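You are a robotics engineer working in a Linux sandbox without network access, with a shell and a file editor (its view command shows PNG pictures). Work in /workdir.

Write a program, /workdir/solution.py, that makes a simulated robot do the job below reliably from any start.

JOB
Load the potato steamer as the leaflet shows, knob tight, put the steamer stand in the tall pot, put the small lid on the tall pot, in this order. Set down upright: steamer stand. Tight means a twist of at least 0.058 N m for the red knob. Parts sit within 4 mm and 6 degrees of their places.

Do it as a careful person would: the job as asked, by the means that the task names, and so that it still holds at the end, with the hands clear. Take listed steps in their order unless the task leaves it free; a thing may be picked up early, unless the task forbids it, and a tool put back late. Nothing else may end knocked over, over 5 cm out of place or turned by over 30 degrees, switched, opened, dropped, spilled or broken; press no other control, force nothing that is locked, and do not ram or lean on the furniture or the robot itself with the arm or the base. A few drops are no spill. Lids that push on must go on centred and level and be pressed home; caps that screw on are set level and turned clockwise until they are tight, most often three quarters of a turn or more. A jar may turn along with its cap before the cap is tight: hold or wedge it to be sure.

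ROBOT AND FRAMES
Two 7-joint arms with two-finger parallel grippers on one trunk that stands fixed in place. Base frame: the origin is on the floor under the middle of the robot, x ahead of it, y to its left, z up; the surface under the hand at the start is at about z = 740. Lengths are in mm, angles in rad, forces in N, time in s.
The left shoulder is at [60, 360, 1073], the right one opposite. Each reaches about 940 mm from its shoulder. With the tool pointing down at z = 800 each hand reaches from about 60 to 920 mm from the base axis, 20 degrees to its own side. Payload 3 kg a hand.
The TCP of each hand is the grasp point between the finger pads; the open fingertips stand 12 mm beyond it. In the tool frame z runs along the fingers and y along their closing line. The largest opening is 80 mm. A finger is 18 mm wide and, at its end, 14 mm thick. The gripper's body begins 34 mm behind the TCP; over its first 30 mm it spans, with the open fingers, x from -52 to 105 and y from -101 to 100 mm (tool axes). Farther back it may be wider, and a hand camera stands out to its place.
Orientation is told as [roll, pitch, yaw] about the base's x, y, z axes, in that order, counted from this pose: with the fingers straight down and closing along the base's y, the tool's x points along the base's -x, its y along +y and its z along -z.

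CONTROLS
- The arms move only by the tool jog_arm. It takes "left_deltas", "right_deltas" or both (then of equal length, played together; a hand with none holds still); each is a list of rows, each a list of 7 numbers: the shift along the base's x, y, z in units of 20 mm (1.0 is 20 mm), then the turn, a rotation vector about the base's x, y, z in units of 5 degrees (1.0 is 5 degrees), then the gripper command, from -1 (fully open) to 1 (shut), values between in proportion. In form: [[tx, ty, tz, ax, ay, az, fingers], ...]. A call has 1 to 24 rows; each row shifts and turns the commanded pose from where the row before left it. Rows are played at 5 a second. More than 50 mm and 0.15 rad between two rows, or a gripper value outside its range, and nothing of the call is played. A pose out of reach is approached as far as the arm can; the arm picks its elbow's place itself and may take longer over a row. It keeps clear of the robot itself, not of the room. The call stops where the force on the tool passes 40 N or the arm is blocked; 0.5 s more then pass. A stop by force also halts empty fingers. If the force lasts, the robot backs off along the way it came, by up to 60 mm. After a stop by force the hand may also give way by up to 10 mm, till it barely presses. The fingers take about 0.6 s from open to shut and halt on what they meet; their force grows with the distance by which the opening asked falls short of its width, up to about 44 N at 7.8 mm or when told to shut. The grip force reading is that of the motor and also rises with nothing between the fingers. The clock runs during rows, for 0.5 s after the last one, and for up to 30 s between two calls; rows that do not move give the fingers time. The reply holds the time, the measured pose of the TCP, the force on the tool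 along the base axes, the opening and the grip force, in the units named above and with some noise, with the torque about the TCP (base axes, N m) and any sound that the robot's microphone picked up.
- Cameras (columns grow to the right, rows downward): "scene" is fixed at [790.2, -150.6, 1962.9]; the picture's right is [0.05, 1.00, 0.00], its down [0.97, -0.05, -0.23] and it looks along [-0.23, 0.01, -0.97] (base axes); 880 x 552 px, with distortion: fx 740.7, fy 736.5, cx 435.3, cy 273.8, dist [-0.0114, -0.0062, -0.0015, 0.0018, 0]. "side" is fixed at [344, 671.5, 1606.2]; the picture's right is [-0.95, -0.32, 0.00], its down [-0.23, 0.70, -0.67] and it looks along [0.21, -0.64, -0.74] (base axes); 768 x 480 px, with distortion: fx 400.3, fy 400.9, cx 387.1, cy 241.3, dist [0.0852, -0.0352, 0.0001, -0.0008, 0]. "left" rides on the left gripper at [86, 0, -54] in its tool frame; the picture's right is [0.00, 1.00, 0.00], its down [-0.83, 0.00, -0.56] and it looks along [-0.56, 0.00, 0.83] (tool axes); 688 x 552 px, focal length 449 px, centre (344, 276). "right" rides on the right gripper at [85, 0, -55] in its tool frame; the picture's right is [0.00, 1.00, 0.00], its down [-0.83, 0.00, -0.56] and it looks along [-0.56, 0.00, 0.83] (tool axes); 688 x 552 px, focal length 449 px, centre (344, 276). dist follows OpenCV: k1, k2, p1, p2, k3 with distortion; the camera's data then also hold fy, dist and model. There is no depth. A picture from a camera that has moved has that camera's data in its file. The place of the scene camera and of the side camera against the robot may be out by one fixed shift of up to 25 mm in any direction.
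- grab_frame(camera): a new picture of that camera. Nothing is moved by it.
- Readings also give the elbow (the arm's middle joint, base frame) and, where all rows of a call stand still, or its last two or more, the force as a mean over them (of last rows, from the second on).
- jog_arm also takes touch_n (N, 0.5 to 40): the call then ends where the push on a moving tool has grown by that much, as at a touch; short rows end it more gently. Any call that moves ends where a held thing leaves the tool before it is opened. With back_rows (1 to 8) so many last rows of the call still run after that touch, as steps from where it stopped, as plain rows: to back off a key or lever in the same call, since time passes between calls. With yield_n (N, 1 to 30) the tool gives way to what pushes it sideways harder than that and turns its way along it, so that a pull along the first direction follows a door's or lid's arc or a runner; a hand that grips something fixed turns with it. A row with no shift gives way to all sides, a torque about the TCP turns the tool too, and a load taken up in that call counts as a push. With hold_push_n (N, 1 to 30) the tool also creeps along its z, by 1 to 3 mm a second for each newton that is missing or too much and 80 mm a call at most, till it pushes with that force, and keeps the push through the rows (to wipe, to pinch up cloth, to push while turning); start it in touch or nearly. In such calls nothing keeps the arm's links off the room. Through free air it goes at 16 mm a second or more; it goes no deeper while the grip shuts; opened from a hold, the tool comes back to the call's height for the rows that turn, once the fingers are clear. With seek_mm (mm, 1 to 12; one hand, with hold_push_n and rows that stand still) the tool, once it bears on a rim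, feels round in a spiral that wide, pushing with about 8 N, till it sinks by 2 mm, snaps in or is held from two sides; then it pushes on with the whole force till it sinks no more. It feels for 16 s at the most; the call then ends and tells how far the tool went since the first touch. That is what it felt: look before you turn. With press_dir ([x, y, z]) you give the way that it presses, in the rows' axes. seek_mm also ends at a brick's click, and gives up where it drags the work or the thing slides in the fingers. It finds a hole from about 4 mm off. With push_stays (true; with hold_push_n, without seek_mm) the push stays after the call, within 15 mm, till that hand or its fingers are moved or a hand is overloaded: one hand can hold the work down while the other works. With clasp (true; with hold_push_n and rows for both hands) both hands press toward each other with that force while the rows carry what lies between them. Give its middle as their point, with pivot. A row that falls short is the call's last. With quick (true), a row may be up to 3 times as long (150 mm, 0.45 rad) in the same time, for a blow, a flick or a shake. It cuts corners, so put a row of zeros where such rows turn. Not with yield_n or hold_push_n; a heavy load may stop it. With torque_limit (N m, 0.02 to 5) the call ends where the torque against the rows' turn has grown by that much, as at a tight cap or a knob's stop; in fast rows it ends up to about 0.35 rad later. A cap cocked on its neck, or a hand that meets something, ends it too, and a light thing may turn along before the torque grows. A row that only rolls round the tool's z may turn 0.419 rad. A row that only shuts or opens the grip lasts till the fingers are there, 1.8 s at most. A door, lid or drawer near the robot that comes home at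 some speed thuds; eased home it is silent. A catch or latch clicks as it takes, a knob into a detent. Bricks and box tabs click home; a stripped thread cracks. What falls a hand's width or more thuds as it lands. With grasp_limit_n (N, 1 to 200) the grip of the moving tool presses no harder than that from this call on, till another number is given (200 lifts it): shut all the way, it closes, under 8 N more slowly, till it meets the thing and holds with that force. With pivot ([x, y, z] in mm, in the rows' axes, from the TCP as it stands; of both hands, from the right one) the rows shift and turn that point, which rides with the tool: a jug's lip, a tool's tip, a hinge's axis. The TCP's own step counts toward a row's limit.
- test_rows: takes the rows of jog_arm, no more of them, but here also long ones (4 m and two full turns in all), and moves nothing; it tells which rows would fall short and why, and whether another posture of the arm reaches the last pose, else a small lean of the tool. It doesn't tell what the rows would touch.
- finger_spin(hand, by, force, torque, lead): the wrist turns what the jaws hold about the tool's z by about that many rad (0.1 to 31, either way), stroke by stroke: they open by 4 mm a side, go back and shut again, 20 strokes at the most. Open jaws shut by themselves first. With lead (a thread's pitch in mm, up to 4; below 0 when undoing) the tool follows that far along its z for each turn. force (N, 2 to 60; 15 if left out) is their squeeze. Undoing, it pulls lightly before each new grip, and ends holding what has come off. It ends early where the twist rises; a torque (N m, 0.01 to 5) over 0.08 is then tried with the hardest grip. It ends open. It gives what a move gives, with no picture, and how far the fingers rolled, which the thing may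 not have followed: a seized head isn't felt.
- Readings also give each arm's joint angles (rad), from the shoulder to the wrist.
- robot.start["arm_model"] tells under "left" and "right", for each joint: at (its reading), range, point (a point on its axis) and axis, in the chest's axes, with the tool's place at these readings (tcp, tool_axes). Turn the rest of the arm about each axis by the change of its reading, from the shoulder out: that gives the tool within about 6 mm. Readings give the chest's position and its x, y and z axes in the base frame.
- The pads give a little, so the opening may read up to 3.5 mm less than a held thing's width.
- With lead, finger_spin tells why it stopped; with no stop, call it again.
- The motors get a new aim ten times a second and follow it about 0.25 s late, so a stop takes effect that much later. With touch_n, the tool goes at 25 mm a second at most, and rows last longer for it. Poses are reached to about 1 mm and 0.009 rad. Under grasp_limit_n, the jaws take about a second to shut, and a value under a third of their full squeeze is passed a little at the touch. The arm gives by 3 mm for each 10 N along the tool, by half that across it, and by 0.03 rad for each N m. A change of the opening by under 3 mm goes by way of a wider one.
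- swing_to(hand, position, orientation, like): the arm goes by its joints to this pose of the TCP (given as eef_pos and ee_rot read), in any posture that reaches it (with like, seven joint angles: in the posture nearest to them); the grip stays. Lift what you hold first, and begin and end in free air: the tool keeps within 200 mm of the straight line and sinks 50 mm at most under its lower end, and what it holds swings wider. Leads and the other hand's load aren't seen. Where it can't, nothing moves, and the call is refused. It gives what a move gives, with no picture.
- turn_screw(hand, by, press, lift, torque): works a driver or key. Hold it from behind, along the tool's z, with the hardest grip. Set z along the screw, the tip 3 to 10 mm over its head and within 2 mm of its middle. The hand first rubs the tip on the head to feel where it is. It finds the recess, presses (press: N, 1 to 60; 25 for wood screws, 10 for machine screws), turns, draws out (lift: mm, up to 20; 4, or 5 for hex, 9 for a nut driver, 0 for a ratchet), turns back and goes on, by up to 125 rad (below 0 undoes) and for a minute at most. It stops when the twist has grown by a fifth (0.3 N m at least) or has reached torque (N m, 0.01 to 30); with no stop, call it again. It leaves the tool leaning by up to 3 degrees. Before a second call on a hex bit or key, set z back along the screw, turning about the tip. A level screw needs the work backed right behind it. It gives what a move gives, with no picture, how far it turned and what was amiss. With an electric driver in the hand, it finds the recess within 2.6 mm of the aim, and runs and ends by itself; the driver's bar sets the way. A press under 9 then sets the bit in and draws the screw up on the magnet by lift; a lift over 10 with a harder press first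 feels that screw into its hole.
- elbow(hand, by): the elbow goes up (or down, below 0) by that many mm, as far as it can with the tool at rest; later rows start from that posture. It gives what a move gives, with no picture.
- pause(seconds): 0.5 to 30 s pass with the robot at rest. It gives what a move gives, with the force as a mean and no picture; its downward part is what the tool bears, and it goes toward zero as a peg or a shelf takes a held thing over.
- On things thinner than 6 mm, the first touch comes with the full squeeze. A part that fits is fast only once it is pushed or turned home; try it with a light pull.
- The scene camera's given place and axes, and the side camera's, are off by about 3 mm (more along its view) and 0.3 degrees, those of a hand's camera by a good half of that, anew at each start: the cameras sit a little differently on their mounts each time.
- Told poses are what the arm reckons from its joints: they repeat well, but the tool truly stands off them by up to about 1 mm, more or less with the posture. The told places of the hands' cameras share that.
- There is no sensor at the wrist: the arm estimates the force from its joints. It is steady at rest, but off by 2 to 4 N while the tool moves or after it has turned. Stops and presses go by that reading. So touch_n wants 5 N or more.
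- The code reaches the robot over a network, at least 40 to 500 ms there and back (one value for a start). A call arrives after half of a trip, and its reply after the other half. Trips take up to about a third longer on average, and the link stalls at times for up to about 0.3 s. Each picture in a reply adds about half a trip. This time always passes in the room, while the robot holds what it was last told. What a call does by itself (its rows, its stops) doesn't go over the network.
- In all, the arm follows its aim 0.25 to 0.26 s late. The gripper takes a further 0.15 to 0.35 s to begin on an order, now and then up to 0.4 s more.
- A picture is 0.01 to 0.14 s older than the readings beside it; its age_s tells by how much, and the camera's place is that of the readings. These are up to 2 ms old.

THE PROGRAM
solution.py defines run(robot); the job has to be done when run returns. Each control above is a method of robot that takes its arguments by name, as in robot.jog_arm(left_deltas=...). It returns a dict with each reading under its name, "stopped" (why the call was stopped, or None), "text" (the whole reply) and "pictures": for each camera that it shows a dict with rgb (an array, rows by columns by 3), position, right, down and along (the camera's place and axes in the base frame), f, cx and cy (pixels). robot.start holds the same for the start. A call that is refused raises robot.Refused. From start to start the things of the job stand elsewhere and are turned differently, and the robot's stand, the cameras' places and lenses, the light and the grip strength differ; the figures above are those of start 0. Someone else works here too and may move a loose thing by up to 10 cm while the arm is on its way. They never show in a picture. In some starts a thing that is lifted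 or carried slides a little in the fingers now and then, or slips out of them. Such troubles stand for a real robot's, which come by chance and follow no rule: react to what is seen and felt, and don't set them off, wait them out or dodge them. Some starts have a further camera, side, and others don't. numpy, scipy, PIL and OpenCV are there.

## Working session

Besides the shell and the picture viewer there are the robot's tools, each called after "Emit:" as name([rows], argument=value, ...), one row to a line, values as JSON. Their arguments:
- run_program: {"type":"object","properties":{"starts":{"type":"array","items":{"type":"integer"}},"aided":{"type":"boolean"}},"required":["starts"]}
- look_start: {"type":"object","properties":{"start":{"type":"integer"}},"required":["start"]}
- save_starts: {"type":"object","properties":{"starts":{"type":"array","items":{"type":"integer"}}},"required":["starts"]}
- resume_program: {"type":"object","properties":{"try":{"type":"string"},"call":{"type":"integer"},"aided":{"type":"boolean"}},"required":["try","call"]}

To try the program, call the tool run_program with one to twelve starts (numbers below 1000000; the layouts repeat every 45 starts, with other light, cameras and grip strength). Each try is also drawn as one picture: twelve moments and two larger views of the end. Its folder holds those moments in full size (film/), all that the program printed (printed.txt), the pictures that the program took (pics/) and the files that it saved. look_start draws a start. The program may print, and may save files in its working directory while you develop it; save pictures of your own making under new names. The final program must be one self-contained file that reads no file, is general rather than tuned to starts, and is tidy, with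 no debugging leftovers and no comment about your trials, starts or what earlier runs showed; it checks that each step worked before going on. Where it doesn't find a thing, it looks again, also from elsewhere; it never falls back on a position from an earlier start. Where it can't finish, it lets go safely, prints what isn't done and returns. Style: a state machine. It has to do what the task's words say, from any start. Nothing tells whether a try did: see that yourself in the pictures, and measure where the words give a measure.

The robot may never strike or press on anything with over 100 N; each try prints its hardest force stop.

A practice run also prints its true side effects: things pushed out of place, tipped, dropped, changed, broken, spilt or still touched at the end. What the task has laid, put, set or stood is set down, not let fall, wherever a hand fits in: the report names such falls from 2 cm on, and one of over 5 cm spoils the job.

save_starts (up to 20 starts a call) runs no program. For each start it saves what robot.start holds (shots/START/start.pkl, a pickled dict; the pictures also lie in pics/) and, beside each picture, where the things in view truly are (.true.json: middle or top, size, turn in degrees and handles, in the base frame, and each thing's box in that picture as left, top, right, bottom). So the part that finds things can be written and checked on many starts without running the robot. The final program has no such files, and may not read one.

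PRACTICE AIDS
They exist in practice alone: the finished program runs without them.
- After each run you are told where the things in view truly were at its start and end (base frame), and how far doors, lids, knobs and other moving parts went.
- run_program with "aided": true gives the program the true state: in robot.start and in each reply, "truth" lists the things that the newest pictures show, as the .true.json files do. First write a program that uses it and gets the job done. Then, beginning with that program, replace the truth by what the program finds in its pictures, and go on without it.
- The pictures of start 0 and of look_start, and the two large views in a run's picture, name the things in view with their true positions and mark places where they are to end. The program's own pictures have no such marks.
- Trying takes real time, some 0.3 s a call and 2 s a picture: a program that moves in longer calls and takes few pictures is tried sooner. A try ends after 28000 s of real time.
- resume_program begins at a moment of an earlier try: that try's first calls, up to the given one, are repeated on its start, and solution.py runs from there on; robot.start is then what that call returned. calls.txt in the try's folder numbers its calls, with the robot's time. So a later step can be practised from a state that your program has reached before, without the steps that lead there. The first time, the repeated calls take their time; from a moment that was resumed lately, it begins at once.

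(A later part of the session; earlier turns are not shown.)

```bash
cd /workdir && cat dev/p2_vision.py
```

```text
# ---------------------------------------------------------------------- seeing


def sample(image, pixels):
    """Bilinear values of an image at an array of (column, row)."""
    grid = np.asarray(pixels, np.float32)
    flat = grid.reshape(-1, grid.shape[-2] if grid.ndim > 1 else 1, 2)
    values = cv2.remap(image, flat, None, cv2.INTER_LINEAR, borderMode=cv2.BORDER_REPLICATE)
    return values.reshape(grid.shape[:-1] + image.shape[2:])


@dataclass(eq=False)
class Thing:
    """A sighting: the middle of a thing's foot (of a potato or knob: its middle)."""
    place: np.ndarray
    score: float = 0.0
    axes: np.ndarray = field(default_factory=lambda: np.eye(3))
    eye: np.ndarray = None
    rims: np.ndarray = ()

    @property
    def yaw(self):
        return np.degrees(np.arctan2(self.axes[1, 0], self.axes[0, 0]))

    @property
    def slant(self):
        return np.degrees(np.arccos(np.clip(self.axes[2, 2], -1, 1)))

    def seen_from(self, tcp, tool):
        """The same thing in the tool's axes."""
        return Thing((self.place - tcp) @ tool, self.score, tool.T @ self.axes)

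    def carried_by(self, tcp, tool):
        """A thing given in the tool's axes, back in the base frame."""
        return Thing(tcp + tool @ self.place, self.score, tool @ self.axes)

    def pose_to_be(self, place, yaw, hand_yaw):
        """The pose, near that yaw of the hand, that holds this thing level at a place and yaw."""
        tool = turn("z", yaw) @ self.axes.T
        angles = Rotation.from_matrix(tool * (-1, 1, -1)).as_euler("xyz", degrees=True)
        return np.r_[place - tool @ self.place, angles[:2], hand_yaw + wrap(angles[2] - hand_yaw)]


class View:
    """A picture of a hand camera, with the camera's mounting error taken out."""

    def __init__(self, picture, gap, error):
        self.rgb = np.asarray(picture["rgb"], np.float32)
        self.log = np.log(cv2.GaussianBlur(self.rgb, (0, 0), 0.7) + 10)
        self.focal = picture["f"]
        self.centre = np.array([picture["cx"], picture["cy"]]) - 0.5
        self.told_axes = np.array([picture[k] for k in ("right", "down", "along")], float)
        self.tool = self.told_axes.T @ CAMERA_AXES
        self.told_eye = np.array(picture["position"], float)
        self.tcp = self.told_eye - self.tool @ CAMERA_PLACE
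        self.gap = gap
        self.correct(error)
        self.free = np.zeros(self.rgb.shape[:2], np.float32)
        self.free[2:-2, 2:-2] = 1
        for side in (-1, 1):
            self.hide([self.tcp + self.tool @ (x, side * (gap / 2 + y), z)
                       for x in (-10, 10) for y, z in ((-1.5, 12.5), (16, 12.5), (-1.5, -6), (30, -30), (0, -30))])

    def correct(self, error):
        """error: a shift (mm) and a turn about the TCP (mrad), both in the camera's axes."""
        twist = Rotation.from_rotvec(error[3:] @ self.told_axes / 1000).as_matrix()
        self.axes = self.told_axes @ twist.T
        self.eye = self.tcp + twist @ (self.told_eye - self.tcp + error[:3] @ self.told_axes)

    def hide(self, points):
        """Leave out the part of the picture that these points span."""
        cv2.fillConvexPoly(self.free, cv2.convexHull(self.pixel(points).astype(np.int32)), 0)

    def pixel(self, points):
        local = (np.asarray(points, float) - self.eye) @ self.axes.T
        return self.centre + self.focal * local[..., :2] / np.maximum(local[..., 2:], 10)

    def ray(self, pixels):
        flat = (np.asarray(pixels, float) - self.centre) / self.focal
        return unit(flat @ self.axes[:2] + self.axes[2])

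    def on_level(self, pixels, z):
        ray = self.ray(pixels)
        return self.eye + ray * (z - self.eye[2]) / np.minimum(ray[..., 2:], -0.01)

    def sees(self, points):
        return sample(self.free, self.pixel(points)) > 0.99

    def plan(self, centre, reach, step):
        """The picture laid on the level plane through centre: points, colours, validity."""
        offsets = np.arange(-reach, reach + step / 2, step)
        grid = np.stack(np.meshgrid(offsets, offsets, [0.0], indexing="ij"), -1)[:, :, 0] + centre
        pixels = self.pixel(grid)
        blur = 0.4 * step * self.focal / np.linalg.norm(centre - self.eye)
        return grid, sample(cv2.GaussianBlur(self.log, (0, 0), blur), pixels), sample(self.free, pixels) > 0.99

    def nearest_edges(self, image, pixels, normals, reach, rising=False):
        """Offset along each normal to the strongest edge within reach, and its strength."""
        steps = np.arange(-reach - 1, reach + 1.01, 0.25)
        profile = sample(image, pixels[:, None] + steps[:, None] * normals[:, None])
        change = profile[:, 8:] - profile[:, :-8]
        strength = np.maximum(change, 0) if rising else np.linalg.norm(change, axis=-1)
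        steps = steps[4:-4]
        best = np.argmax(strength * np.exp(-0.3 * (steps / reach) ** 2), axis=1)
        return steps[best], strength[np.arange(len(best)), best]


def calibrate_on_pads(views):
    """The camera's shift and roll on its mount, from where the finger pads show."""
    along = np.linspace(0, 1, 12)[:, None, None]
    points = (PAD_EDGES[:, 0] * (1 - along) + PAD_EDGES[:, 1] * along).reshape(-1, 3)
    ahead = np.tile(unit(PAD_EDGES[:, 1] - PAD_EDGES[:, 0]), (len(along), 1))

    def outline(view, x):
        view.correct(np.array([*x[:3], 0, 0, x[3]]))
        pixels, normals = [], []
        for side in (1, -1):
            a, b = (view.pixel(view.tcp + (p - (0, view.gap / 2, 0)) * (1, side, 1) @ view.tool.T)
                    for p in (points, points + ahead))
            pixels.append(a)
            normals.append(side * unit(b - a)[:, ::-1] * (1, -1))
        return np.vstack(pixels), np.vstack(normals)

    def contrast(x):
        pixels, normals = outline(views[0], x)
        return np.tanh(2 * (sample(grey, pixels + 3 * normals) - sample(grey, pixels - 3 * normals))).mean()

    grey = np.mean([view.log.mean(axis=2) for view in views], axis=0)
    span = np.arange(-6, 6.1, 0.75)
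    x = max((np.array([a, b, c, 0]) for a in span for b in span for c in (-6, -4, -2, 0, 2, 4, 6)), key=contrast)
    for reach in (5, 3, 2):
        pixels, normals = outline(views[0], x)
        offset, strength = views[0].nearest_edges(grey, pixels, normals, reach, rising=True)
        weight = strength / (strength + 0.15)

        def misfit(x):
            moved = ((outline(views[0], x)[0] - pixels) * normals).sum(axis=1)
            return np.r_[(moved - offset) * weight, x / 3]

        x = least_squares(misfit, x, loss="cauchy", f_scale=0.7).x
    return np.array([*x[:3], 0, 0, x[3]])


class RingSearch:
    """How well circles on one level follow the edges of a picture, for each centre."""

    def __init__(self, view, centre, reach, step=1.5):
        self.step = step
        self.grid, self.colour, valid = view.plan(centre, reach + 100, step)
        self.valid = cv2.erode(valid.astype(np.float32), np.ones((3, 3), np.uint8))
        self.inside = (apart(self.grid, centre) <= reach) & (self.valid > 0)
        slope = (cv2.Sobel(self.colour, cv2.CV_32F, 0, 1) + 1j * cv2.Sobel(self.colour, cv2.CV_32F, 1, 0)) / 8
        self.edges = self.valid * (slope ** 2).mean(axis=2) / ((abs(slope) ** 2).mean(axis=2) + 0.02 ** 2)

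    def offsets(self, radius):
        count = int(radius / self.step) + 3
        span = np.arange(-count, count + 1) * self.step
        return span[:, None] + 1j * span[None, :]

    @staticmethod
    def sweep(image, kernel):
        return cv2.filter2D(image.astype(np.float32), -1, kernel.astype(np.float32), borderType=cv2.BORDER_CONSTANT)

    def ring(self, radius):
        offsets = self.offsets(radius)
        band = np.exp(-0.5 * ((abs(offsets) - radius) / (0.6 * self.step)) ** 2)
        band /= band.sum()
        phase = 2 * np.angle(offsets)
        match = self.sweep(self.edges.real, band * np.cos(phase)) + self.sweep(self.edges.imag, band * np.sin(phase))
        return match / np.maximum(self.sweep(self.valid, band), 0.65)

    def peaks(self, score, least, spacing):
        """Indices of the local maxima of a score, the best first."""
        score = np.where(self.inside, score, -1)
        top = (score == ndimage.maximum_filter(score, int(spacing / self.step))) & (score > least)
        return sorted(zip(*np.nonzero(top)), key=lambda index: -score[index])


def fit_rings(view, rings, thing, height_play=2.0, slant_play=1.0, reaches=(4, 2.5, 1.5)):
    """Refine the pose of a thing so that its circles lie on the edges of the picture."""
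    points, ahead = [], []
    for x, y, z, radius in rings:
        angles = np.linspace(0, 360, int(20 + 1.5 * radius), endpoint=False)
        points.append((x, y, z) + radius * heading(angles))
        ahead.append(points[-1] + 0.1 * heading(angles + 90))
    points, ahead = np.vstack(points), np.vstack(ahead)
    play = np.array([30, 30, height_play, slant_play, slant_play, 10])

    def pose(x):
        return thing.place + x[:3], Rotation.from_rotvec(x[3:], degrees=True).as_matrix() @ thing.axes

    def project(x, local):
        place, axes = pose(x)
        return view.pixel(place + local @ axes.T)

    x = np.zeros(6)
    for reach in reaches:
        pixels = project(x, points)
        normals = unit(project(x, ahead) - pixels)[:, ::-1] * (1, -1)
        offset, strength = view.nearest_edges(view.log, pixels, normals, reach)
        shown = sample(view.free, pixels) > 0.99
        weight = shown * strength / (strength + 0.1)

        def misfit(x):
            miss = ((project(x, points) - pixels) * normals).sum(axis=1) - offset
            return np.r_[0.5 * weight * miss / (1 + (2 * miss / reach) ** 2) ** 0.4, x / play]

        x = least_squares(misfit, x).x
    miss = ((project(x, points) - pixels) * normals).sum(axis=1) - offset
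    score = (weight * (abs(miss) < 1)).sum() / max(shown.sum(), len(points) / 2)
    place, axes = pose(x)
    return Thing(place, score, axes, view.eye)


def ring_colour(view, centre, radii):
    """Median log colour on level circles round a point."""
    points = centre + np.multiply.outer(radii, heading(np.arange(0, 360, 10))).reshape(-1, 3)
    shown = view.sees(points)
    return np.median(sample(view.log, view.pixel(points[shown] if shown.any() else points)), axis=0)


def warmth(log_colour):
    return log_colour[..., 0] - log_colour[..., 2]


def redness(log_colour):
    return log_colour[..., 0] - 1.4 * log_colour[..., 1] + 0.4 * log_colour[..., 2]


def find_plates(view, near, reach, least=0.5, play=3.0):
    """Plates that stand, hub up, with their foot at about the height of near."""
    search = RingSearch(view, near + PLATE_DISC * UP, reach)
    cups = search.ring(CUP_RADIUS)
    best, best_yaw = np.full(cups.shape, -9.0, np.float32), np.zeros(cups.shape)
    for yaw in np.arange(0, 120, 2.5):
        shifts = np.rint(CUP_CIRCLE * heading(yaw + CUP_ANGLES)[:, :2] / search.step).astype(int)
        total = sum(np.roll(cups, tuple(-shift), (0, 1)) for shift in shifts)
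        best_yaw[total > best] = yaw
        best = np.maximum(best, total)
    score = 0.4 * search.ring(PLATE_RADIUS) + 0.2 * best
    plates = []
    for index in search.peaks(score, least, 160):
        guess = Thing(search.grid[index] - PLATE_DISC * UP, axes=turn("z", best_yaw[index]))
        plate = fit_rings(view, PLATE_RINGS + HUB_RINGS, guess, play, play)
        plates.append(replace(plate, score=score[index]))
    return plates


def find_bare_stand(view, near, reach):
    """The stand without plates: a plain metal disc on the wood."""
    _, _, height, radius = STAND_RINGS[0]
    search = RingSearch(view, at_height(near, TABLE_Z + height), reach)
    score = search.ring(radius)
    found = []
    for index in search.peaks(score, 0.55, 80):
        centre = search.grid[index]
        inside, outside = ring_colour(view, centre, [35, 50]), ring_colour(view, centre, [66, 72])
        if warmth(outside) - warmth(inside) > 0.2:
            stand = fit_rings(view, STAND_RINGS, Thing(centre - height * UP), 0.7, 0.1)
            found.append(replace(stand, score=score[index]))
    return found


def find_stand(view, near, reach, tiers):
    """The stand with so many plates on it; it has the yaw of its top plate."""
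    if not tiers:
        return find_bare_stand(view, near, reach)
    top = near + tier_foot(tiers) * UP
    return [replace(plate, place=at_height(plate.place, near[2]))
            for plate in find_plates(view, top, reach, 0.33, 0.7) if abs(plate.place[2] - top[2]) < 7]


def find_pot(view, near, reach):
    """The open pot: a bright rim round a dark inside. Its yaw is that of the handles."""
    (_, _, height, outer), (_, _, _, inner) = POT_RINGS
    search = RingSearch(view, at_height(near, TABLE_Z + height), reach)
    score = (search.ring(outer) + search.ring(inner)) / 2
    found = []
    for index in search.peaks(score, 0.5, 120):
        centre = search.grid[index]
        rim, inside = ring_colour(view, centre, [(outer + inner) / 2]), ring_colour(view, centre, [78, 84])
        if rim.mean() - inside.mean() > 0.5:
            pot = fit_rings(view, POT_RINGS, Thing(centre - height * UP), 0.7, 0.1, (2.5, 2, 1.5))
            yaws = np.arange(0, 180, 5.0)
            bars = pot.place + HANDLE_HEIGHT * UP + HANDLE_REACH * heading(yaws[:, None] + (-10, 0, 10, 170, 180, 190))
            yaw = yaws[np.argmax(redness(sample(view.log, view.pixel(bars))).mean(axis=1))]
            found.append(replace(pot, score=score[index], axes=turn("z", yaw)))
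    return found


def find_lid(view, near, reach):
    """The lid, with its foot at about the height of near: a steel band round a red knob."""
    (_, _, height, outer), (_, _, inner_height, inner) = LID_RINGS
    search = RingSearch(view, near + height * UP, reach)
    score = (search.ring(outer) + RingSearch(view, near + inner_height * UP, reach).ring(inner)) / 2
    found = []
    for index in search.peaks(score, 0.35, 120):
        foot = search.grid[index] - height * UP
        if redness(ring_colour(view, foot + LID_KNOB_MIDDLE * UP, [5, 12])) > 0.35:
            lid = fit_rings(view, LID_RINGS, Thing(foot), 3.0, 2.0)
            found.append(replace(lid, score=score[index]))
    return found


def find_knobs(view, near, reach):
    """Round red patches of the knob's size, with their middle at the height of near."""
    red = cv2.morphologyEx((redness(view.log) > 0.35).astype(np.uint8), cv2.MORPH_CLOSE, np.ones((5, 5), np.uint8))
    found = []
    for contour in cv2.findContours(red, cv2.RETR_EXTERNAL, cv2.CHAIN_APPROX_NONE)[0]:
        hull = cv2.convexHull(contour)
        if cv2.contourArea(contour) < max(150, 0.8 * cv2.contourArea(hull)):
            continue
        rays = view.ray(hull[:, 0])
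        sight = unit(rays.mean(axis=0))
        across = sight_axes(sight)
        flat = (rays / (rays @ sight)[:, None] @ across.T).astype(np.float32) * 1000
        moments = cv2.moments(flat)
        middle = sight + np.array([moments["m10"], moments["m01"]]) / moments["m00"] / 1000 @ across
        place = view.on_level(view.pixel(view.eye + 100 * middle), near[2])
        width = 2 * np.sqrt(moments["m00"] / np.pi) * np.linalg.norm(place - view.eye) / 1000
        roundness = moments["m00"] / (np.pi * cv2.minEnclosingCircle(flat)[1] ** 2)
        if abs(width - KNOB_WIDTH - 1.5) < 4.5 and roundness > 0.7 and apart(place, near) <= reach:
            found.append(Thing(place, roundness, eye=view.eye))
    return sorted(found, key=lambda knob: -knob.score)


def sight_axes(sight):
    """Two unit vectors across a line of sight (or across each of many)."""
    first = unit(np.cross(sight, (0.6, 0.8, 0.0)))
    return np.stack([first, np.cross(sight, first)], axis=-2)


def yellowness(view):
    smooth = cv2.GaussianBlur(view.rgb, (0, 0), 1.0)
    return np.log(np.maximum(0.3 * smooth[..., 0] + 0.7 * smooth[..., 1] - smooth[..., 2], 0) + 15)


def fit_potato(view, guess, yellow):
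    """Fit an ellipse to a potato's outline. Gives its middle, at the distance of the guess."""
    angles = np.radians(np.arange(0, 360, 7.5))
    shape = np.stack([np.cos(angles), np.sin(angles), np.ones_like(angles), np.cos(2 * angles), np.sin(2 * angles)], 1)
    spokes = shape[:, :2] @ sight_axes(unit(guess - view.eye))
    stiffness = np.diag([0.05, 0.05, 0.7, 0.7, 0.7])
    x = np.zeros(5)
    for reach in (3.5, 2.5, 1.5):
        middle = guess + x[:2] @ spokes[[0, len(angles) // 4]]
        points = middle + (POTATO_RADIUS + shape[:, 2:] @ x[2:])[:, None] * spokes
        pixels = view.pixel(points)
        inward = view.pixel(points - spokes) - pixels
        scale = np.linalg.norm(inward, axis=1)
        offset, strength = view.nearest_edges(yellow, pixels, unit(inward), np.ceil(reach * scale.mean()), rising=True)
        shown = sample(view.free, pixels) > 0.99
        wanted = shape @ x - offset / scale
        for _ in range(4):
            weight = shown * strength / (strength + 0.08) / np.hypot(1, 2 * (wanted - shape @ x) / reach)
            x = np.linalg.lstsq(np.vstack([shape * weight[:, None], stiffness]),
                                np.r_[wanted * weight, np.zeros(5)], rcond=None)[0]
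    agree = shown * strength / (strength + 0.04) * (abs(wanted - shape @ x) < 0.8)
    plausible = abs(x[2]) < 2.6 and np.hypot(x[3], x[4]) < 2.6
    score = plausible * agree.sum() / max(shown.sum(), len(angles) / 3)
    return Thing(guess + x[:2] @ spokes[[0, len(angles) // 4]], score, eye=view.eye)


def find_potatoes(view, near, reach):
    """Round patches, yellower than all round them, with their middle at the height of near."""
    yellow = yellowness(view)
    grid, _, valid = view.plan(near, reach, 2.5)
    across = sight_axes(unit(grid - view.eye))
    pixels = view.pixel(grid)
    first, second = (view.pixel(grid + across[..., k, :]) - pixels for k in (0, 1))
    soft = cv2.GaussianBlur(yellow, (0, 0), view.focal / np.linalg.norm(near - view.eye))
    drops = []
    for angle in np.radians(np.arange(0, 360, 22.5)):
        spoke = np.cos(angle) * first + np.sin(angle) * second
        outside = np.minimum(sample(soft, pixels + 16 * spoke), sample(soft, pixels + 19 * spoke))
        drops.append(np.tanh(3 * (sample(soft, pixels + 11 * spoke) - outside)))
    score = np.where(valid & (apart(grid, near) <= reach), np.sort(drops, axis=0)[:12].mean(axis=0), -1)
    found = []
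    for index in zip(*np.nonzero((score == ndimage.maximum_filter(score, 13)) & (score > 0.15))):
        potato = fit_potato(view, grid[index], yellow)
        potato.place = view.on_level(view.pixel(potato.place), near[2])
        colour = ring_colour(view, potato.place, [3, 6, 9])
        if potato.score > 0.62 and colour[1] - colour[2] > 0.3 and redness(colour) < 0.25:
            found.append(potato)
    return sorted(found, key=lambda potato: -potato.score)


def read_cups(view, stand, tiers):
    """For each cup of the top plate: its seat, and the potato in it or None."""
    foot = stand.place + tier_foot(tiers) * UP
    metal = ring_colour(view, foot + PLATE_DISC * UP, [PLATE_RADIUS - 4])
    yellow = yellowness(view)
    cups = []
    for seat in foot + CUP_SEAT * UP + CUP_CIRCLE * heading(stand.yaw + CUP_ANGLES):
        potato = None
        if warmth(ring_colour(view, seat, [4, 8, 11])) - warmth(metal) > 0.4:
            potato = fit_potato(view, fit_potato(view, seat, yellow).place, yellow)
            potato.place = view.on_level(view.pixel(potato.place), seat[2])
        cups.append((seat, potato))
    return cups


def wood_warmth(view):
    """The warmth of colour that parts the wooden table from the trays."""
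    levels = (np.clip(warmth(view.log), -0.2, 1.2) * 150 + 30).astype(np.uint8)
    return cv2.threshold(levels, 0, 1, cv2.THRESH_OTSU)[0] / 150 - 0.2


def read_ground(view, middle, wood):
    """Height of the ground under a small thing, and posts round it where a tray's rim may be."""
    grid, colour, valid = view.plan(at_height(middle, TABLE_Z + TRAY_RIM), 60, 3.0)
    aside = np.linalg.norm(np.cross(unit(grid - view.eye), middle - view.eye), axis=-1)
    tray = warmth(colour) < wood
    valid &= aside > POTATO_RADIUS + 3
    close = valid & (aside < POTATO_RADIUS + 8)
    on_tray = 2 * (tray & close).sum() > close.sum()
    other = ndimage.binary_opening(valid & (tray != on_tray))
    rim = grid[other & ~ndimage.binary_erosion(other) & (apart(grid, middle) < 52)]
    return TABLE_Z + on_tray * TRAY_FLOOR, [(x, y, 5 if on_tray else 2, z, 0) for x, y, z in rim]
```

```bash
cd /workdir && cat dev/p3_plan.py
```

```text
# -------------------------------------------------------------------- planning
# A pose is [x, y, z, roll, tilt, yaw]; its yaw runs on past half a turn, as the wrist does.
# An obstacle is an upright post: x, y, radius, top, and how far it is drawn out both ways along y.
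# The hand is a set of balls: x, y, z, radius.

SIDE = {"left": 1, "right": -1}
SHOULDER = {hand: np.array([60.0, 360.0 * side, 1073.0]) for hand, side in SIDE.items()}
UPPER_ARM, FOREARM, FOREARM_KINK, WRIST_OFFSET, HAND_LENGTH = 326.6, 392.8, 12.1, 88.0, 207.0
SPIN_MIDDLE, SPIN_LIMIT = -45.0, 164.0
WRIST_RADII = (60.0, 50.0, 60.0)
YAWS = np.arange(-260, 261, 10)
WIDE_OPEN = 80.0
BARRED = 100.0
FAR = 1e4

HAND_BALLS = np.array([
    *product((-10, 10), range(-90, 91, 12), (-44, -66, -90), [10]),
    *product((-42, -30), (-11, 0, 11), (-68, -85), [10]),
    *product((89, 105), (-5, 5), (-68, -82), [10]),
    *((x, y, 0.44 * x - 128, 8) for x in range(30, 86, 9) for y in (-5, 5)),
    *product([0], [0], (-140, -180), [46]),
], float)


def finger_balls(opening):
    """The room that the fingers sweep between this opening and a held thing."""
    return np.array([(x, side * y, z, 5.0)
                     for side, x, (z, back) in product((-1, 1), (-4, 4), ((7, 9), (-4, 12), (-16, 18), (-28, 24)))
                     for y in np.linspace(18, opening / 2 + back, 3)])


def tool_axes(poses):
    return turn("xyz", poses[..., 3:]) * (-1, 1, -1)


def pose_at(point, tilt, yaw, place_in_tool=(0, 0, 0)):
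    """Pose(s) with the given attitude that have the point at a place in the tool's axes."""
    poses = np.stack(np.broadcast_arrays(*point, 0.0, tilt, yaw), axis=-1).astype(float)
    poses[..., :3] -= tool_axes(poses) @ place_in_tool
    return poses


def raised(poses, by):
    return poses + (0, 0, by, 0, 0, 0)


def at_z(pose, z):
    return raised(pose, z - pose[2])


def bearing(hand, points):
    span = points[..., :3] - SHOULDER[hand]
    return np.degrees(np.arctan2(span[..., 1], span[..., 0]))


def excess(value, easy, limit):
    """A cost: nothing up to the easy value, 1 at the limit, barred beyond it."""
    share = np.maximum((value - easy) / (limit - easy), 0)
    return share ** 2 + BARRED * (share > 1)


def posture(hand, poses):
    """The arm's strain in each pose, with its elbow up, and the middles of its wrist's balls."""
    axes = tool_axes(poses)
    back, fingers = -axes[..., 0], axes[..., 2]
    root = poses[:, :3] - HAND_LENGTH * fingers
    forearm = heading(bearing(hand, root))
    for _ in range(6):
        across = unit(forearm - dot(forearm, fingers) * fingers)
        wrist = root - WRIST_OFFSET * across
        span = wrist - SHOULDER[hand]
        reach = np.linalg.norm(span, axis=1, keepdims=True)
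        corner = np.arccos(np.clip((FOREARM ** 2 + reach ** 2 - UPPER_ARM ** 2) / (2 * FOREARM * reach), -1, 1))
        pitch = np.arcsin(span[:, 2:] / reach) - corner - np.radians(FOREARM_KINK)
        outward = heading(bearing(hand, wrist))
        forearm = outward * np.cos(pitch) + UP * np.sin(pitch)
    hinge = unit(np.cross(forearm, fingers))
    bend = np.degrees(np.arccos(np.clip(dot(forearm, fingers), -1, 1)))
    roll = np.degrees(np.arccos(np.clip(dot(hinge, np.cross(UP, outward)), -1, 1)))
    about = poses[:, 5:] - bearing(hand, wrist)[:, None]
    spin = SIDE[hand] * (about + wrap(np.degrees(np.arctan2(dot(back, hinge), dot(back, across))) - about))
    strain = (excess(reach, 660, 712) + excess(reach, 310, 230) + excess(bend, 55, 18) + excess(bend, 140, 172)
              + excess(roll, 45, 105) + excess(abs(spin - SPIN_MIDDLE), SPIN_LIMIT - 45, SPIN_LIMIT - 10))
    return strain[:, 0], np.stack([wrist, wrist - 70 * hinge, wrist - 110 * forearm], axis=1)


def crowding(middles, radii, posts):
    """For each post and pose: 0 if all balls are well clear of it, 1 at a touch, more inside."""
    shares = [np.zeros(len(middles))]
    for x, y, radius, top, stretch in posts:
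        beside = np.maximum(np.hypot(middles[..., 0] - x, np.maximum(abs(middles[..., 1] - y) - stretch, 0)) - radius, 0)
        gap = np.hypot(beside, np.maximum(middles[..., 2] - top, 0)) - radii
        shares.append(np.maximum(1 - gap / (4 + 0.8 * radii), 0).max(axis=1))
    return np.array(shares)


def pose_costs(hand, poses, posts, opening=WIDE_OPEN, rims=()):
    """What each pose costs in strain and in nearness to obstacles."""
    cost, wrist = posture(hand, poses)
    usable = cost < BARRED
    if usable.any():
        balls = np.vstack([finger_balls(opening), HAND_BALLS])
        middles = poses[usable, None, :3] + balls[:, :3] @ tool_axes(poses[usable]).transpose(0, 2, 1)
        middles, radii = np.hstack([middles, wrist[usable]]), np.r_[balls[:, 3], WRIST_RADII]
        near = apart(posts[:, None], poses).min(axis=1) - posts[:, 2] - posts[:, 4] < 300
        cost[usable] += 3 * excess(crowding(middles, radii, posts[near]), 0, 1.1).sum(axis=0)
        cost[usable] += 2 * crowding(middles, radii, rims).max(axis=0) ** 2
    return cost


@dataclass
class Spot:
    """Where the hand takes or leaves a thing: the point lies at a depth along the fingers."""
    point: np.ndarray
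    depth: float
    opening: float
    posts: np.ndarray
    rims: np.ndarray = ()

    def pose(self, tilt, yaw):
        return pose_at(self.point, tilt, yaw, (0, 0, self.depth))

    def costs(self, hand, tilt, yaws):
        poses = self.pose(tilt, yaws)
        return (pose_costs(hand, poses, self.posts, self.opening, self.rims) + posture(hand, raised(poses, 170))[0]
                + excess(-SIDE[hand] * self.point[1], 0, 260))


@dataclass
class Plan:
    cost: float
    hand: str
    take: np.ndarray
    leave: np.ndarray
    opening: float


def plan_transfer(source, target, tilts, starts, twist=0.0, period=10):
    """The best hand and poses to take a thing and to leave it, turned by twist (mod period).

    tilts: the favourite first. starts: the present pose of each hand that may be used.
    """
    turns = YAWS[None, :] - YAWS[:, None]
    turning = 0.002 * abs(turns + twist) + BARRED * (turns % period != 0)
    plans = []
    for (hand, start), tilt in product(starts.items(), tilts):
        stay = (apart(start, source.point) < 30) & (abs(start[4] - tilt) < 2) & (abs(start[5] - YAWS) < 2)
        taking = source.costs(hand, tilt, YAWS) + 0.001 * abs(YAWS - start[5]) - 0.4 * stay
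        total = taking[:, None] + target.costs(hand, tilt, YAWS + twist) + turning + 0.02 * abs(tilt - tilts[0])
        take, leave = np.unravel_index(np.argmin(total), total.shape)
        plans.append(Plan(total[take, leave], hand, source.pose(tilt, YAWS[take]),
                          target.pose(tilt, YAWS[leave] + twist), source.opening))
    return min(plans, key=lambda plan: plan.cost)


def plan_look(hand, yaw, point, distance, posts):
    """A pose of about that yaw whose camera looks steeply down at the point."""
    tilts, yaws = np.array(list(product((30, 20, 10, 0, -10), yaw + np.arange(-180, 181, 15)))).T
    poses = pose_at(point, tilts, yaws, CAMERA_PLACE + distance * unit(CAMERA_AXES[2] - 0.07 * CAMERA_AXES[1]))
    return poses[np.argmin(pose_costs(hand, poses, posts) + 0.01 * abs(yaws - yaw) - 0.03 * tilts)]


def plan_way(hand, start, goal, height, posts):
    """Up, across at a safe height and down; with upright fingers between where that is easier."""
    first, last = at_z(start, max(height, start[2])), at_z(goal, max(height, goal[2]))
    direct = np.linspace(first, last, 13)
    upright = direct.copy()
    upright[:, 4] = np.interp(np.arange(13), (0, 4, 8, 12), (first[4], 0, 0, last[4]))
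    if pose_costs(hand, direct, posts).sum() > pose_costs(hand, upright, posts).sum() + 3:
        return [*upright[::4], goal]
    return [first, last, goal]


class Scene:
    """What is known of the things on the table."""

    def __init__(self):
        self.stand = self.knob = self.pot = self.lid = None
        self.plates, self.potatoes, self.empty_cups = [], [], []
        self.tiers = 0
        self.back, self.middle, self.wall = 590.0, 0.0, -520.0

    def widen(self):
        """The leaflet stands behind the farthest part, and the wall beyond the pot."""
        for things, room in (([self.stand], 150), (self.plates, 85), (self.potatoes + [self.knob], 30)):
            self.back = max([self.back] + [thing.place[0] + room for thing in things if thing])
        if self.stand and not self.middle:
            self.middle = self.stand.place[1]
        if self.pot:
            self.wall = min(self.wall, self.pot.place[1] - 140)

    def posts(self, *without, tiers=None):
        tiers = tiers or self.tiers
        stack = [(3, ROD_TOP), (HUB_WIDTH / 2, tier_foot(tiers + 1)), (PLATE_RADIUS, max(tier_foot(tiers) + 9, 3))]
        shapes = [
            ([self.stand], stack),
            (self.plates, [(PLATE_RADIUS, PLATE_DISC + 3), (HUB_WIDTH / 2, HUB_TOP)]),
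            (self.potatoes + [self.knob], [(POTATO_RADIUS + 1, 12)]),
            ([self.pot], [(POT_RADIUS, POT_TOP)]),
            ([self.lid], [(LID_RADIUS, 12), (75, 30), (LID_KNOB_WIDTH / 2, LID_KNOB_MIDDLE + 6)]),
        ]
        posts = [(*thing.place[:2], radius, thing.place[2] + top, 0)
                 for things, shape in shapes for thing in things if thing and thing not in without
                 for radius, top in shape]
        if self.pot:
            corners = self.pot.place + (HANDLE_REACH - 10) * heading(self.pot.yaw + np.array([-9, 9, 171, 189]))
            posts += [(x, y, 19, z + HANDLE_HEIGHT + 5, 0) for x, y, z in corners]
        posts += [(self.back + 15 + 0.64 * top, self.middle + 120, 15, TABLE_Z + top, 230) for top in range(10, 251, 40)]
        posts += [(500, self.wall - FAR, FAR, FAR, 0)]
        return np.array(posts)


# ---------------------------------------------------------------------- moving

TRAVEL_Z = 955.0


class Arms:
    """Both arms, with their grippers and cameras."""

    def __init__(self, robot, scene):
        self.robot, self.scene = robot, scene
        self.readings = dict(robot.start)
        self.opening = dict.fromkeys(HANDS, WIDE_OPEN)
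        self.held_width = dict.fromkeys(HANDS, 0.0)
        self.camera_error = dict.fromkeys(HANDS, np.zeros(6))

    def gap(self, hand):
        return self.readings[hand + "_finger_gap"]

    def pose(self, hand):
        pose = np.r_[self.readings[hand + "_eef_pos"], np.degrees(self.readings[hand + "_ee_rot"])]
        about = bearing(hand, pose) + SIDE[hand] * np.degrees(self.readings[hand + "_joint angles"][6])
        pose[5] = about + wrap(pose[5] - about)
        return pose

    def look(self, hand):
        picture = self.robot.grab_frame(camera=hand)["pictures"][hand]
        return View(picture, self.gap(hand), self.camera_error[hand])

    def row(self, hand, shift=(0, 0, 0), spin=(0, 0, 0)):
        return np.r_[np.divide(shift, 20), np.divide(spin, 5), 1 - self.opening[hand] / 40].round(4).tolist()

    def rows(self, hand, way, stride=45.0):
        """Rows that lead through these poses, by at most a stride each."""
        rows, here = [], self.pose(hand)
        for goal in way:
            count = max(np.linalg.norm((goal - here)[:3]) / stride, np.linalg.norm((goal - here)[3:]) / 8)
            for there in np.linspace(here, goal, int(np.ceil(count - 1e-6)) + 1)[1:]:
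                spin = Rotation.from_matrix(tool_axes(there) @ tool_axes(here).T).as_rotvec(degrees=True)
                rows.append(self.row(hand, (there - here)[:3], spin))
                here = there
        return rows

    def play(self, rows, **options):
        """Play rows, given for each hand. Tells whether a touch that was asked for ended them."""
        count = max(map(len, rows.values()))
        rows = {hand: own + [self.row(hand)] * (count - len(own)) for hand, own in rows.items()}
        for first in range(0, count, 24):
            deltas = {hand + "_deltas": own[first:first + 24] for hand, own in rows.items()}
            reply = self.robot.jog_arm(**deltas, **options)
            self.readings.update(reply)
            for hand in HANDS:
                if self.gap(hand) < 0.6 * self.held_width[hand] - 1:
                    self.held_width[hand] = 0.0
                    raise Setback("the thing slipped out of the fingers")
            if reply["stopped"]:
                if "touch_n" in options and "as was asked" in reply["stopped"]:
                    return True
                raise Setback(reply["stopped"])
        return False

    def move(self, ways, stride=45.0):
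        """Lead each named hand through its poses, and make sure that it got there."""
        self.play({hand: self.rows(hand, way, stride) for hand, way in ways.items()})
        for hand, way in ways.items():
            miss = self.pose(hand) - way[-1]
            if np.linalg.norm(miss[:3]) > 12 or abs(miss[3:]).max() > 4:
                raise Setback(f"the {hand} hand fell short of its pose")

    def travel(self, hand, goal, height=TRAVEL_Z, stride=45.0):
        here = self.pose(hand)
        near = apart(here, goal) < 12 and abs(here - goal)[3:].max() < 6
        self.move({hand: [goal] if near else plan_way(hand, here, goal, height, self.scene.posts())}, stride)

    def feel(self, hand, goal, force=8.0, stride=4.0):
        """Go slowly towards a pose until something is touched."""
        return self.play({hand: self.rows(hand, [goal], stride)}, touch_n=force)

    def grip(self, hand, width, force=200.0):
        self.opening[hand] = 0.0
        self.play({hand: [self.row(hand)] * 2}, grasp_limit_n=force)
        if abs(self.gap(hand) - width) > 0.2 * width:
            raise Setback(f"the fingers shut to {self.gap(hand):.0f} mm, not {width:.0f} mm")
        self.held_width[hand] = width

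    def let_go(self, hand, opening, height=0.0):
        """Open the fingers, then rise to a height."""
        self.opening[hand], self.held_width[hand] = opening, 0.0
        here = self.pose(hand)
        self.play({hand: [self.row(hand)] * 2 + self.rows(hand, [at_z(here, max(height, here[2]))])})
```

```bash
cd /workdir && sed -n 1,420p dev/p4_job.py
```

```text
# --------------------------------------------------------------------- the job

PARK = {"left": np.array([350.0, 380, 1130, 0, 0, 0]), "right": np.array([350.0, -330, 1130, 0, 0, 0])}
# Lookouts: how far short of the leaflet, y of the left and of the right hand, tilt.
LOOKOUTS = [(130, 280, -290, 28), (150, 300, -280, 24), (130, 90, -360, 20), (300, 450, -100, 28), (330, 80, -360, 34)]
LOOKOUT_Z = 1130.0
PLATE_CARRY_Z, LID_CARRY_Z, STAND_CARRY_Z = 1000.0, 1020.0, 1105.0
HUB_GRIP = HUB_TOP - 4.0
ROD_ROOM = 97.0
FIRST_CUP_YAW = 180.0
POTATO_DEPTH, POTATO_OPENING, POTATO_FORCE = 7.5, 50.0, 25.0
POTATO_TILTS = (0, 15, -15, -22, 25, 35)
KNOB_DEPTH, KNOB_OPENING = 6.0, 46.0
STROKE_ROWS, STROKE_STEP = 12, 23.5
PLACE_TOLERANCE = 3.5
MOST_SETBACKS, MOST_STEPS = 5, 200


class State(Enum):
    """Each state is run by the method of Job that has its name."""
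    SURVEY = "look over the table"
    CALIBRATE = "true up the cameras"
    INSPECT_STAND = "check what is on the stand"
    TAKE_PLATE = "take a plate"
    THREAD_PLATE = "put the plate on the rod"
    TAKE_POTATO = "take a potato"
    SEAT_POTATO = "put the potato in a cup"
    FREE_KNOB = "move the knob to where it can be gripped from above"
    TAKE_KNOB = "take the knob"
    SET_KNOB = "set the knob on the rod"
    TIGHTEN_KNOB = "tighten the knob"
    TAKE_STAND = "take the stand"
    LOWER_STAND = "put the stand in the pot"
    INSPECT_POT = "check the stand in the pot"
    TAKE_LID = "take the lid"
    SET_LID = "put the lid on the pot"
    INSPECT_LID = "check the lid on the pot"
    RECOVER = "put back what is held and rise"
    FINISH = "take the hands away"


def first_of(sightings, name):
    if not sightings:
        raise Setback(f"the {name} is not where it was expected")
    return sightings[0]


def distinct(sightings, spacing):
    """The best sighting of each thing, the best first."""
    kept = []
    for thing in sorted(sightings, key=lambda thing: -thing.score):
        if all(apart(thing.place, other.place) > spacing for other in kept):
            kept.append(thing)
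    return kept


def drum(foot, radius, heights, axes=np.eye(3)):
    """Points that span a cylinder."""
    return np.vstack([foot + (radius * heading(np.arange(0, 360, 15)) + height * UP) @ axes.T for height in heights])


class Job:
    def __init__(self, robot):
        self.robot = robot
        self.scene = Scene()
        self.arms = Arms(robot, self.scene)
        self.hand = "left"
        self.plan = None
        self.held = None
        self.free_place = None
        self.wood = {}
        self.calibrated = False
        self.knob_turned = 0.0
        self.knob_set = self.knob_tight = self.stand_in_pot = self.lid_on = False
        self.setbacks = Counter()

    def run(self):
        state = State.SURVEY
        for _ in range(MOST_STEPS):
            if state is State.FINISH or self.setbacks[self.progress()] > MOST_SETBACKS:
                break
            state = self.step(state)
        if state is not State.FINISH:
            self.step(State.RECOVER)
        self.step(State.FINISH)

    def step(self, state):
        try:
            return getattr(self, state.name.lower())()
        except (Setback, self.robot.Refused) as trouble:
            print(f"Could not {state.value}: {trouble}.")
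            self.setbacks[self.progress()] += 1
            return State.RECOVER

    def potatoes_left(self):
        return len(CUP_ANGLES) * (TIERS - self.scene.tiers) + len(self.scene.empty_cups)

    def progress(self):
        return self.scene.tiers, self.potatoes_left(), self.knob_tight, self.stand_in_pot

    # ------------------------------------------------------------ shared moves

    def starts(self, hands=HANDS):
        return {hand: self.arms.pose(hand) for hand in hands}

    def park(self, hand):
        if apart(self.arms.pose(hand), PARK[hand]) > 20:
            self.arms.travel(hand, PARK[hand])

    def use(self, hand):
        """Work with this hand from now on, with the other one out of its way."""
        self.hand = hand
        self.park(HANDS[hand == "left"])

    def look_at(self, point, distance, yaw=None):
        yaw = self.arms.pose(self.hand)[5] if yaw is None else yaw
        self.arms.travel(self.hand, plan_look(self.hand, yaw, point, distance, self.scene.posts()))
        return self.arms.look(self.hand)

    def take(self, thing, name, plan_for, find, hover, width, force=200.0):
        """Go over a thing, look at it again from close by, and grip it."""
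        plan = plan_for(thing)
        for _ in range(4):
            if plan.cost >= BARRED:
                raise Setback(f"the hand does not fit at the {name}")
            self.use(plan.hand)
            self.arms.opening[self.hand] = plan.opening
            self.arms.travel(self.hand, raised(plan.take, hover))
            vars(thing).update(vars(first_of(find(self.arms.look(self.hand), thing.place, 20), name)))
            before, plan = plan, plan_for(thing)
            if plan.cost < BARRED and plan.hand == before.hand and np.allclose(plan.take[3:], before.take[3:]):
                break
        else:
            raise Setback(f"the looks at the {name} disagree")
        self.plan = plan
        self.arms.move({self.hand: [raised(plan.take, 40), raised(plan.take, 22)]})
        if self.arms.feel(self.hand, plan.take, stride=5) and self.arms.pose(self.hand)[2] > plan.take[2] + 2:
            raise Setback(f"the fingers met something beside the {name}")
        self.arms.grip(self.hand, width, force)
        pose = self.arms.pose(self.hand)
        self.held = thing.seen_from(pose[:3], tool_axes(pose))

    def lower(self, pose, slow_from, beyond, force=8.0):
        """Bring the held thing down to a pose, slowly at the end. Gives the height left over."""
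        self.arms.move({self.hand: [raised(pose, slow_from + 15), raised(pose, slow_from)]})
        self.arms.feel(self.hand, raised(pose, -beyond), force)
        return self.arms.pose(self.hand)[2] - pose[2]

    def let_go(self, height=TRAVEL_Z):
        self.arms.let_go(self.hand, self.plan.opening, height)

    def on_ground(self, find, middle):
        """Wraps a finder of small things so that it also tells their height and the rims round them."""
        def find_with_ground(view, near, reach):
            things = find(view, near, reach)
            for thing in things:
                ground, thing.rims = read_ground(view, thing.place, self.wood[self.hand])
                thing.place = view.on_level(view.pixel(thing.place), ground + middle)
            return things
        return find_with_ground

    def confirm_stand(self, view):
        """Make sure that the stand is where it was, and note how it stands now."""
        scene = self.scene
        seen = first_of(find_stand(view, scene.stand.place, 12, scene.tiers), "stand")
        twist = wrap(seen.yaw - scene.stand.yaw, 120)
        if scene.empty_cups and abs(twist) > 15:
            raise Setback("the stand has turned")
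        scene.stand = replace(seen, axes=turn("z", scene.stand.yaw + twist))

    # ----------------------------------------------------------------- looking

    def survey(self):
        scene, views = self.scene, []
        for short, left_y, right_y, tilt in LOOKOUTS:
            self.arms.opening = dict.fromkeys(HANDS, WIDE_OPEN)
            goals = {hand: pose_at((min(scene.back - short, 640), y, LOOKOUT_Z), tilt, 0)
                     for hand, y in zip(HANDS, (left_y, right_y))}
            self.arms.move({hand: plan_way(hand, self.arms.pose(hand), goal, TRAVEL_Z, scene.posts())
                            for hand, goal in goals.items()})
            for hand in HANDS:
                view = self.arms.look(hand)
                if hand not in self.wood:
                    self.wood[hand] = wood_warmth(view)
                    self.arms.camera_error[hand] = calibrate_on_pads([view])
                    view.correct(self.arms.camera_error[hand])
                views.append(view)
            missing = self.take_stock(views)
            if not missing:
                break
        else:
            raise Setback("not found: " + ", ".join(missing))
        if not self.calibrated:
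            return State.CALIBRATE
        if self.stand_in_pot:
            return State.TAKE_LID
        return State.INSPECT_POT if scene.stand.place[2] > TABLE_Z + 4 else State.INSPECT_STAND

    def take_stock(self, views):
        """Note where the things are in these pictures. Gives the names of those that are missing."""
        scene = self.scene

        def everywhere(find, z, spacing, **options):
            return distinct([thing for view in views
                             for thing in find(view, view.on_level(view.centre, z), 420, **options)], spacing)

        def best(things):
            return things[0] if things else None

        lid_on_pot = self.stand_in_pot and best(everywhere(find_lid, TABLE_Z + POT_TOP - LID_SINK, 100))
        scene.lid = lid_on_pot or best(everywhere(find_lid, TABLE_Z, 100))
        if not lid_on_pot:
            scene.pot = best(everywhere(find_pot, TABLE_Z, 100))
        stand_found = self.stand_in_pot or self.recognise_stand(views, everywhere)
        scene.plates, scene.potatoes, scene.knob = [], [], None
        if stand_found and scene.tiers < TIERS:
            scene.plates = [plate for plate in everywhere(find_plates, TABLE_Z + TRAY_FLOOR, 100)
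                            if all(apart(plate.place, thing.place) > 70 for thing in (scene.stand, scene.lid) if thing)]
        if stand_found and self.potatoes_left():
            scene.potatoes = [potato for potato in everywhere(find_potatoes, TABLE_Z + 2 + POTATO_MIDDLE, 24)
                              if not self.behind_stand(potato)]
        if stand_found and not self.knob_set:
            scene.knob = best(everywhere(find_knobs, TABLE_Z + 2 + KNOB_MIDDLE, 24))
        scene.widen()
        found = {"stand": stand_found, "pot": scene.pot, "lid": scene.lid, "knob": scene.knob or self.knob_set,
                 "plates": len(scene.plates) >= TIERS - scene.tiers, "potatoes": len(scene.potatoes) >= self.potatoes_left()}
        return [name for name, there in found.items() if not there]

    def recognise_stand(self, views, everywhere):
        """Find the stand near its last place or in the pot, with a plate more or less than thought."""
        scene = self.scene
        options = [(stand, 0) for stand in everywhere(find_bare_stand, TABLE_Z, 100)] if scene.tiers <= 1 else []
        if scene.stand and not options:
            places = [at_height(scene.stand.place, TABLE_Z)]
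            if self.knob_tight and scene.pot:
                places = [place for place in places if apart(place, scene.pot.place) > POT_RADIUS]
                places.append(at_height(scene.pot.place, TABLE_Z + POT_FLOOR))
            counts = [tiers for tiers in range(1, TIERS + 1) if abs(tiers - scene.tiers) <= (not self.knob_set)]
            options = [(stand, tiers) for view, place, tiers in product(views, places, counts)
                       for stand in find_stand(view, place, 130, tiers)]
        if options:
            scene.stand, tiers = max(options, key=lambda option: option[0].score)
            if tiers != scene.tiers:
                scene.empty_cups = list(CUP_ANGLES) if tiers > scene.tiers else []
                scene.tiers = tiers
        return bool(options)

    def behind_stand(self, thing):
        """Whether the line of sight to a sighting passes through the plates on the stand."""
        stand, sight = self.scene.stand, thing.eye - thing.place
        heights = stand.place[2] + tier_foot(np.arange(self.scene.tiers) + 1) + CUP_SEAT
        return any(apart(thing.place + sight * (z - thing.place[2]) / sight[2], stand.place) < PLATE_RADIUS for z in heights)

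    def calibrate(self):
        """Looks at the stand from opposite sides tell how each camera is turned on its mount."""
        looks = []
        for hand, yaw in (("right", 0), ("left", -135), ("left", 45)):
            self.use(hand)
            view = self.look_at(self.scene.stand.place, 340, yaw)
            self.confirm_stand(view)
            looks.append((HANDS.index(hand), view, view.pixel(self.scene.stand.place)))
        errors = np.array([self.arms.camera_error[hand] for hand in HANDS])

        def misfit(x):
            errors[:, 3:5] = x[2:].reshape(2, 2)
            misses = []
            for index, view, pixel in looks:
                view.correct(errors[index])
                misses.append(view.on_level(pixel, TABLE_Z)[:2] - x[:2])
            return np.r_[np.ravel(misses), x[2:] / 10]

        fit = least_squares(misfit, np.r_[self.scene.stand.place[:2], np.zeros(4)])
        if abs(misfit(fit.x)).max() > 1.5:
            raise Setback("the stand moved between the looks")
        self.arms.camera_error = dict(zip(HANDS, errors))
        self.scene.stand.place = at_height(fit.x, TABLE_Z)
        self.calibrated = True
        return State.TAKE_PLATE

    def inspect_stand(self):
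        """Look down on the stand, and choose the next step of the leaflet from what is there."""
        scene = self.scene
        self.use(self.hand)
        top = scene.stand.place + max(tier_foot(scene.tiers) + PLATE_DISC, 0) * UP
        view = self.look_at(top, TRAVEL_Z + 95 - top[2])
        scene.stand = first_of(find_stand(view, scene.stand.place, 20, scene.tiers), "stand")
        cups = read_cups(view, scene.stand, scene.tiers) if scene.tiers else []
        scene.empty_cups = [angle for angle, (_, potato) in zip(CUP_ANGLES, cups) if not potato]
        if len(scene.potatoes) < self.potatoes_left():
            raise Setback("a potato is not in its cup")
        if self.knob_tight:
            return State.TAKE_STAND
        if self.knob_set:
            return State.TIGHTEN_KNOB
        if scene.tiers and self.plan_knob(scene.knob).cost > 4 and apart(scene.knob.place, self.free_place) > 20:
            return State.FREE_KNOB
        if scene.empty_cups:
            return State.TAKE_POTATO
        return State.TAKE_PLATE if scene.tiers < TIERS else State.TAKE_KNOB

    # ------------------------------------------------------------------ plates

    def plan_plate(self, plate):
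        """The hand leans far over, so that the rod can pass it; the cups end over those below."""
        scene = self.scene
        source = Spot(plate.place + HUB_GRIP * plate.axes[:, 2], 0, 50, scene.posts(plate))
        target = Spot(scene.stand.place + (tier_foot(scene.tiers + 1) + HUB_GRIP) * UP, 0, 50, scene.posts(scene.stand))
        twist = wrap((scene.stand.yaw if scene.tiers else FIRST_CUP_YAW) - plate.yaw, 120)
        return plan_transfer(source, target, (45, 42), self.starts(), twist, 120)

    def take_plate(self):
        scene = self.scene
        plate = min(scene.plates, key=lambda plate: self.plan_plate(plate).cost + apart(plate.place, scene.stand.place) / 100)
        self.take(plate, "plate", self.plan_plate, lambda *where: find_plates(*where, least=0.4), 140, HUB_WIDTH)
        self.held.place[1] -= (self.held.place + HUB_GRIP * self.held.axes[:, 2])[1]
        scene.plates = [other for other in scene.plates if other is not plate]
        self.free_place = at_height(plate.place, TABLE_Z + TRAY_FLOOR)
        return State.THREAD_PLATE

    def measure_held_plate(self, view):
        """Note how the plate lies in the fingers, which it may have slid or swung in."""
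        fits = []
        for swing, slide in product((0, -5, 5), (0, -4)):
            guess = Thing(turn("y", swing) @ (self.held.place + slide * self.held.axes[:, 2]), 0, turn("y", swing) @ self.held.axes)
            fits.append(fit_rings(view, PLATE_RINGS + HUB_RINGS, guess.carried_by(view.tcp, view.tool), 10, 10, (14, 7, 4, 2)))
        plate = max(fits, key=lambda fit: fit.score)
        if plate.score < 0.2:
            raise Setback("the plate does not show in the fingers as it should")
        self.held = plate.seen_from(view.tcp, view.tool)
        view.hide(drum(plate.place, PLATE_RADIUS + 1, [PLATE_DISC], plate.axes))

    def thread_plate(self):
        scene, arms, hand = self.scene, self.arms, self.hand
        for _ in range(3):
            lookout = pose_at(at_height(scene.stand.place, 1130), 12, self.plan.leave[5], CAMERA_PLACE)
            arms.travel(hand, lookout, PLATE_CARRY_Z)
            view = arms.look(hand)
            self.measure_held_plate(view)
            self.confirm_stand(view)
            yaw = self.held.carried_by(UP, tool_axes(self.plan.leave)).yaw
            if scene.tiers:
                yaw += wrap(scene.stand.yaw - yaw, 120)
            foot = tier_foot(scene.tiers + 1)
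            seated = self.held.pose_to_be(scene.stand.place + foot * UP, yaw, self.plan.leave[5])
            short = max(scene.stand.place[2] + ROD_TOP - ROD_ROOM - seated[2], -2)
            arms.move({hand: [raised(seated, ROD_TOP - foot + 50), raised(seated, ROD_TOP - foot + 12)]})
            arms.move({hand: [raised(seated, ROD_TOP - foot + 5)]})
            arms.feel(hand, raised(seated, short), stride=5)
            if arms.pose(hand)[2] < seated[2] + max(short, 0) + 3:
                self.let_go()
                scene.tiers += 1
                scene.empty_cups = list(CUP_ANGLES)
                return State.INSPECT_STAND
            arms.move({hand: [at_z(arms.pose(hand), TRAVEL_Z)]}, 10)
        raise Setback("the plate does not go down the rod")

    # ---------------------------------------------------------------- potatoes

    def cup_spot(self, angle):
        """The potato is let go a little over its seat, so that the fingertips stay off the plate."""
        scene = self.scene
        seat = scene.stand.place + (tier_foot(scene.tiers) + CUP_SEAT) * UP + CUP_CIRCLE * heading(scene.stand.yaw + angle)
        return Spot(seat + 5.5 * UP, POTATO_DEPTH, POTATO_OPENING, scene.posts())

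    def potato_spot(self, potato, tiers=None):
        return Spot(potato.place, POTATO_DEPTH, POTATO_OPENING, self.scene.posts(potato, tiers=tiers), potato.rims)

    def plan_potato(self, potato):
        plans = [plan_transfer(self.potato_spot(potato), self.cup_spot(angle), POTATO_TILTS, self.starts())
                 for angle in self.scene.empty_cups]
        return min(plans, key=lambda plan: plan.cost)

    def take_potato(self):
        """Those that a tall stack would make hard to reach go first."""
        def ease_later(potato):
            spot = self.potato_spot(potato, TIERS)
            return -min(spot.costs(hand, tilt, YAWS).min() for hand, tilt in product(HANDS, POTATO_TILTS))

        scene = self.scene
        potatoes = sorted(scene.potatoes[:self.potatoes_left()], key=ease_later)
        potato = next((potato for potato in potatoes if self.plan_potato(potato).cost < 8), potatoes[-1])
        self.take(potato, "potato", self.plan_potato, self.on_ground(find_potatoes, POTATO_MIDDLE), 70,
                  2 * POTATO_RADIUS, POTATO_FORCE)
        scene.potatoes = [other for other in scene.potatoes if other is not potato]
        return State.SEAT_POTATO

    def seat_potato(self):
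        scene, leave = self.scene, self.plan.leave
        angle = min(scene.empty_cups, key=lambda angle: apart(self.cup_spot(angle).point, leave))
        self.arms.travel(self.hand, at_z(leave, max(TRAVEL_Z, leave[2] + 120)))
        view = self.arms.look(self.hand)
        view.hide(drum(view.tcp, 19, (-10, 20), view.tool))
        self.confirm_stand(view)
        pose = self.cup_spot(angle).pose(*leave[4:])
        self.arms.move({self.hand: [at_z(pose, TRAVEL_Z - 20), raised(pose, 30)]})
        if self.lower(pose, 12, 0) > 5:
            raise Setback("the potato met something over its cup")
        self.let_go()
        scene.empty_cups.remove(angle)
        return State.INSPECT_STAND

    # -------------------------------------------------------------------- knob

    def knob_spot(self, knob, tiers=None):
        return Spot(knob.place, KNOB_DEPTH, KNOB_OPENING, self.scene.posts(knob, tiers=tiers), knob.rims)

    def rod_spot(self, stand_place, height):
        """The knob's place on the rod, that high over where it is tight."""
        middle = stand_place + (tier_foot(TIERS + 1) + height + KNOB_MIDDLE) * UP
        return Spot(middle, KNOB_DEPTH, KNOB_OPENING, self.scene.posts(self.scene.stand, self.scene.pot))

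    def plan_knob(self, knob):
        return plan_transfer(self.knob_spot(knob, TIERS), self.rod_spot(self.scene.stand.place, KNOB_TRAVEL), (0,), self.starts())

    def free_knob(self):
        aside = Thing(self.free_place + KNOB_MIDDLE * UP)

        def plan_for(knob):
            return plan_transfer(self.knob_spot(knob), self.knob_spot(aside), (0, 12, -12, -22, 22, 32), self.starts())
```

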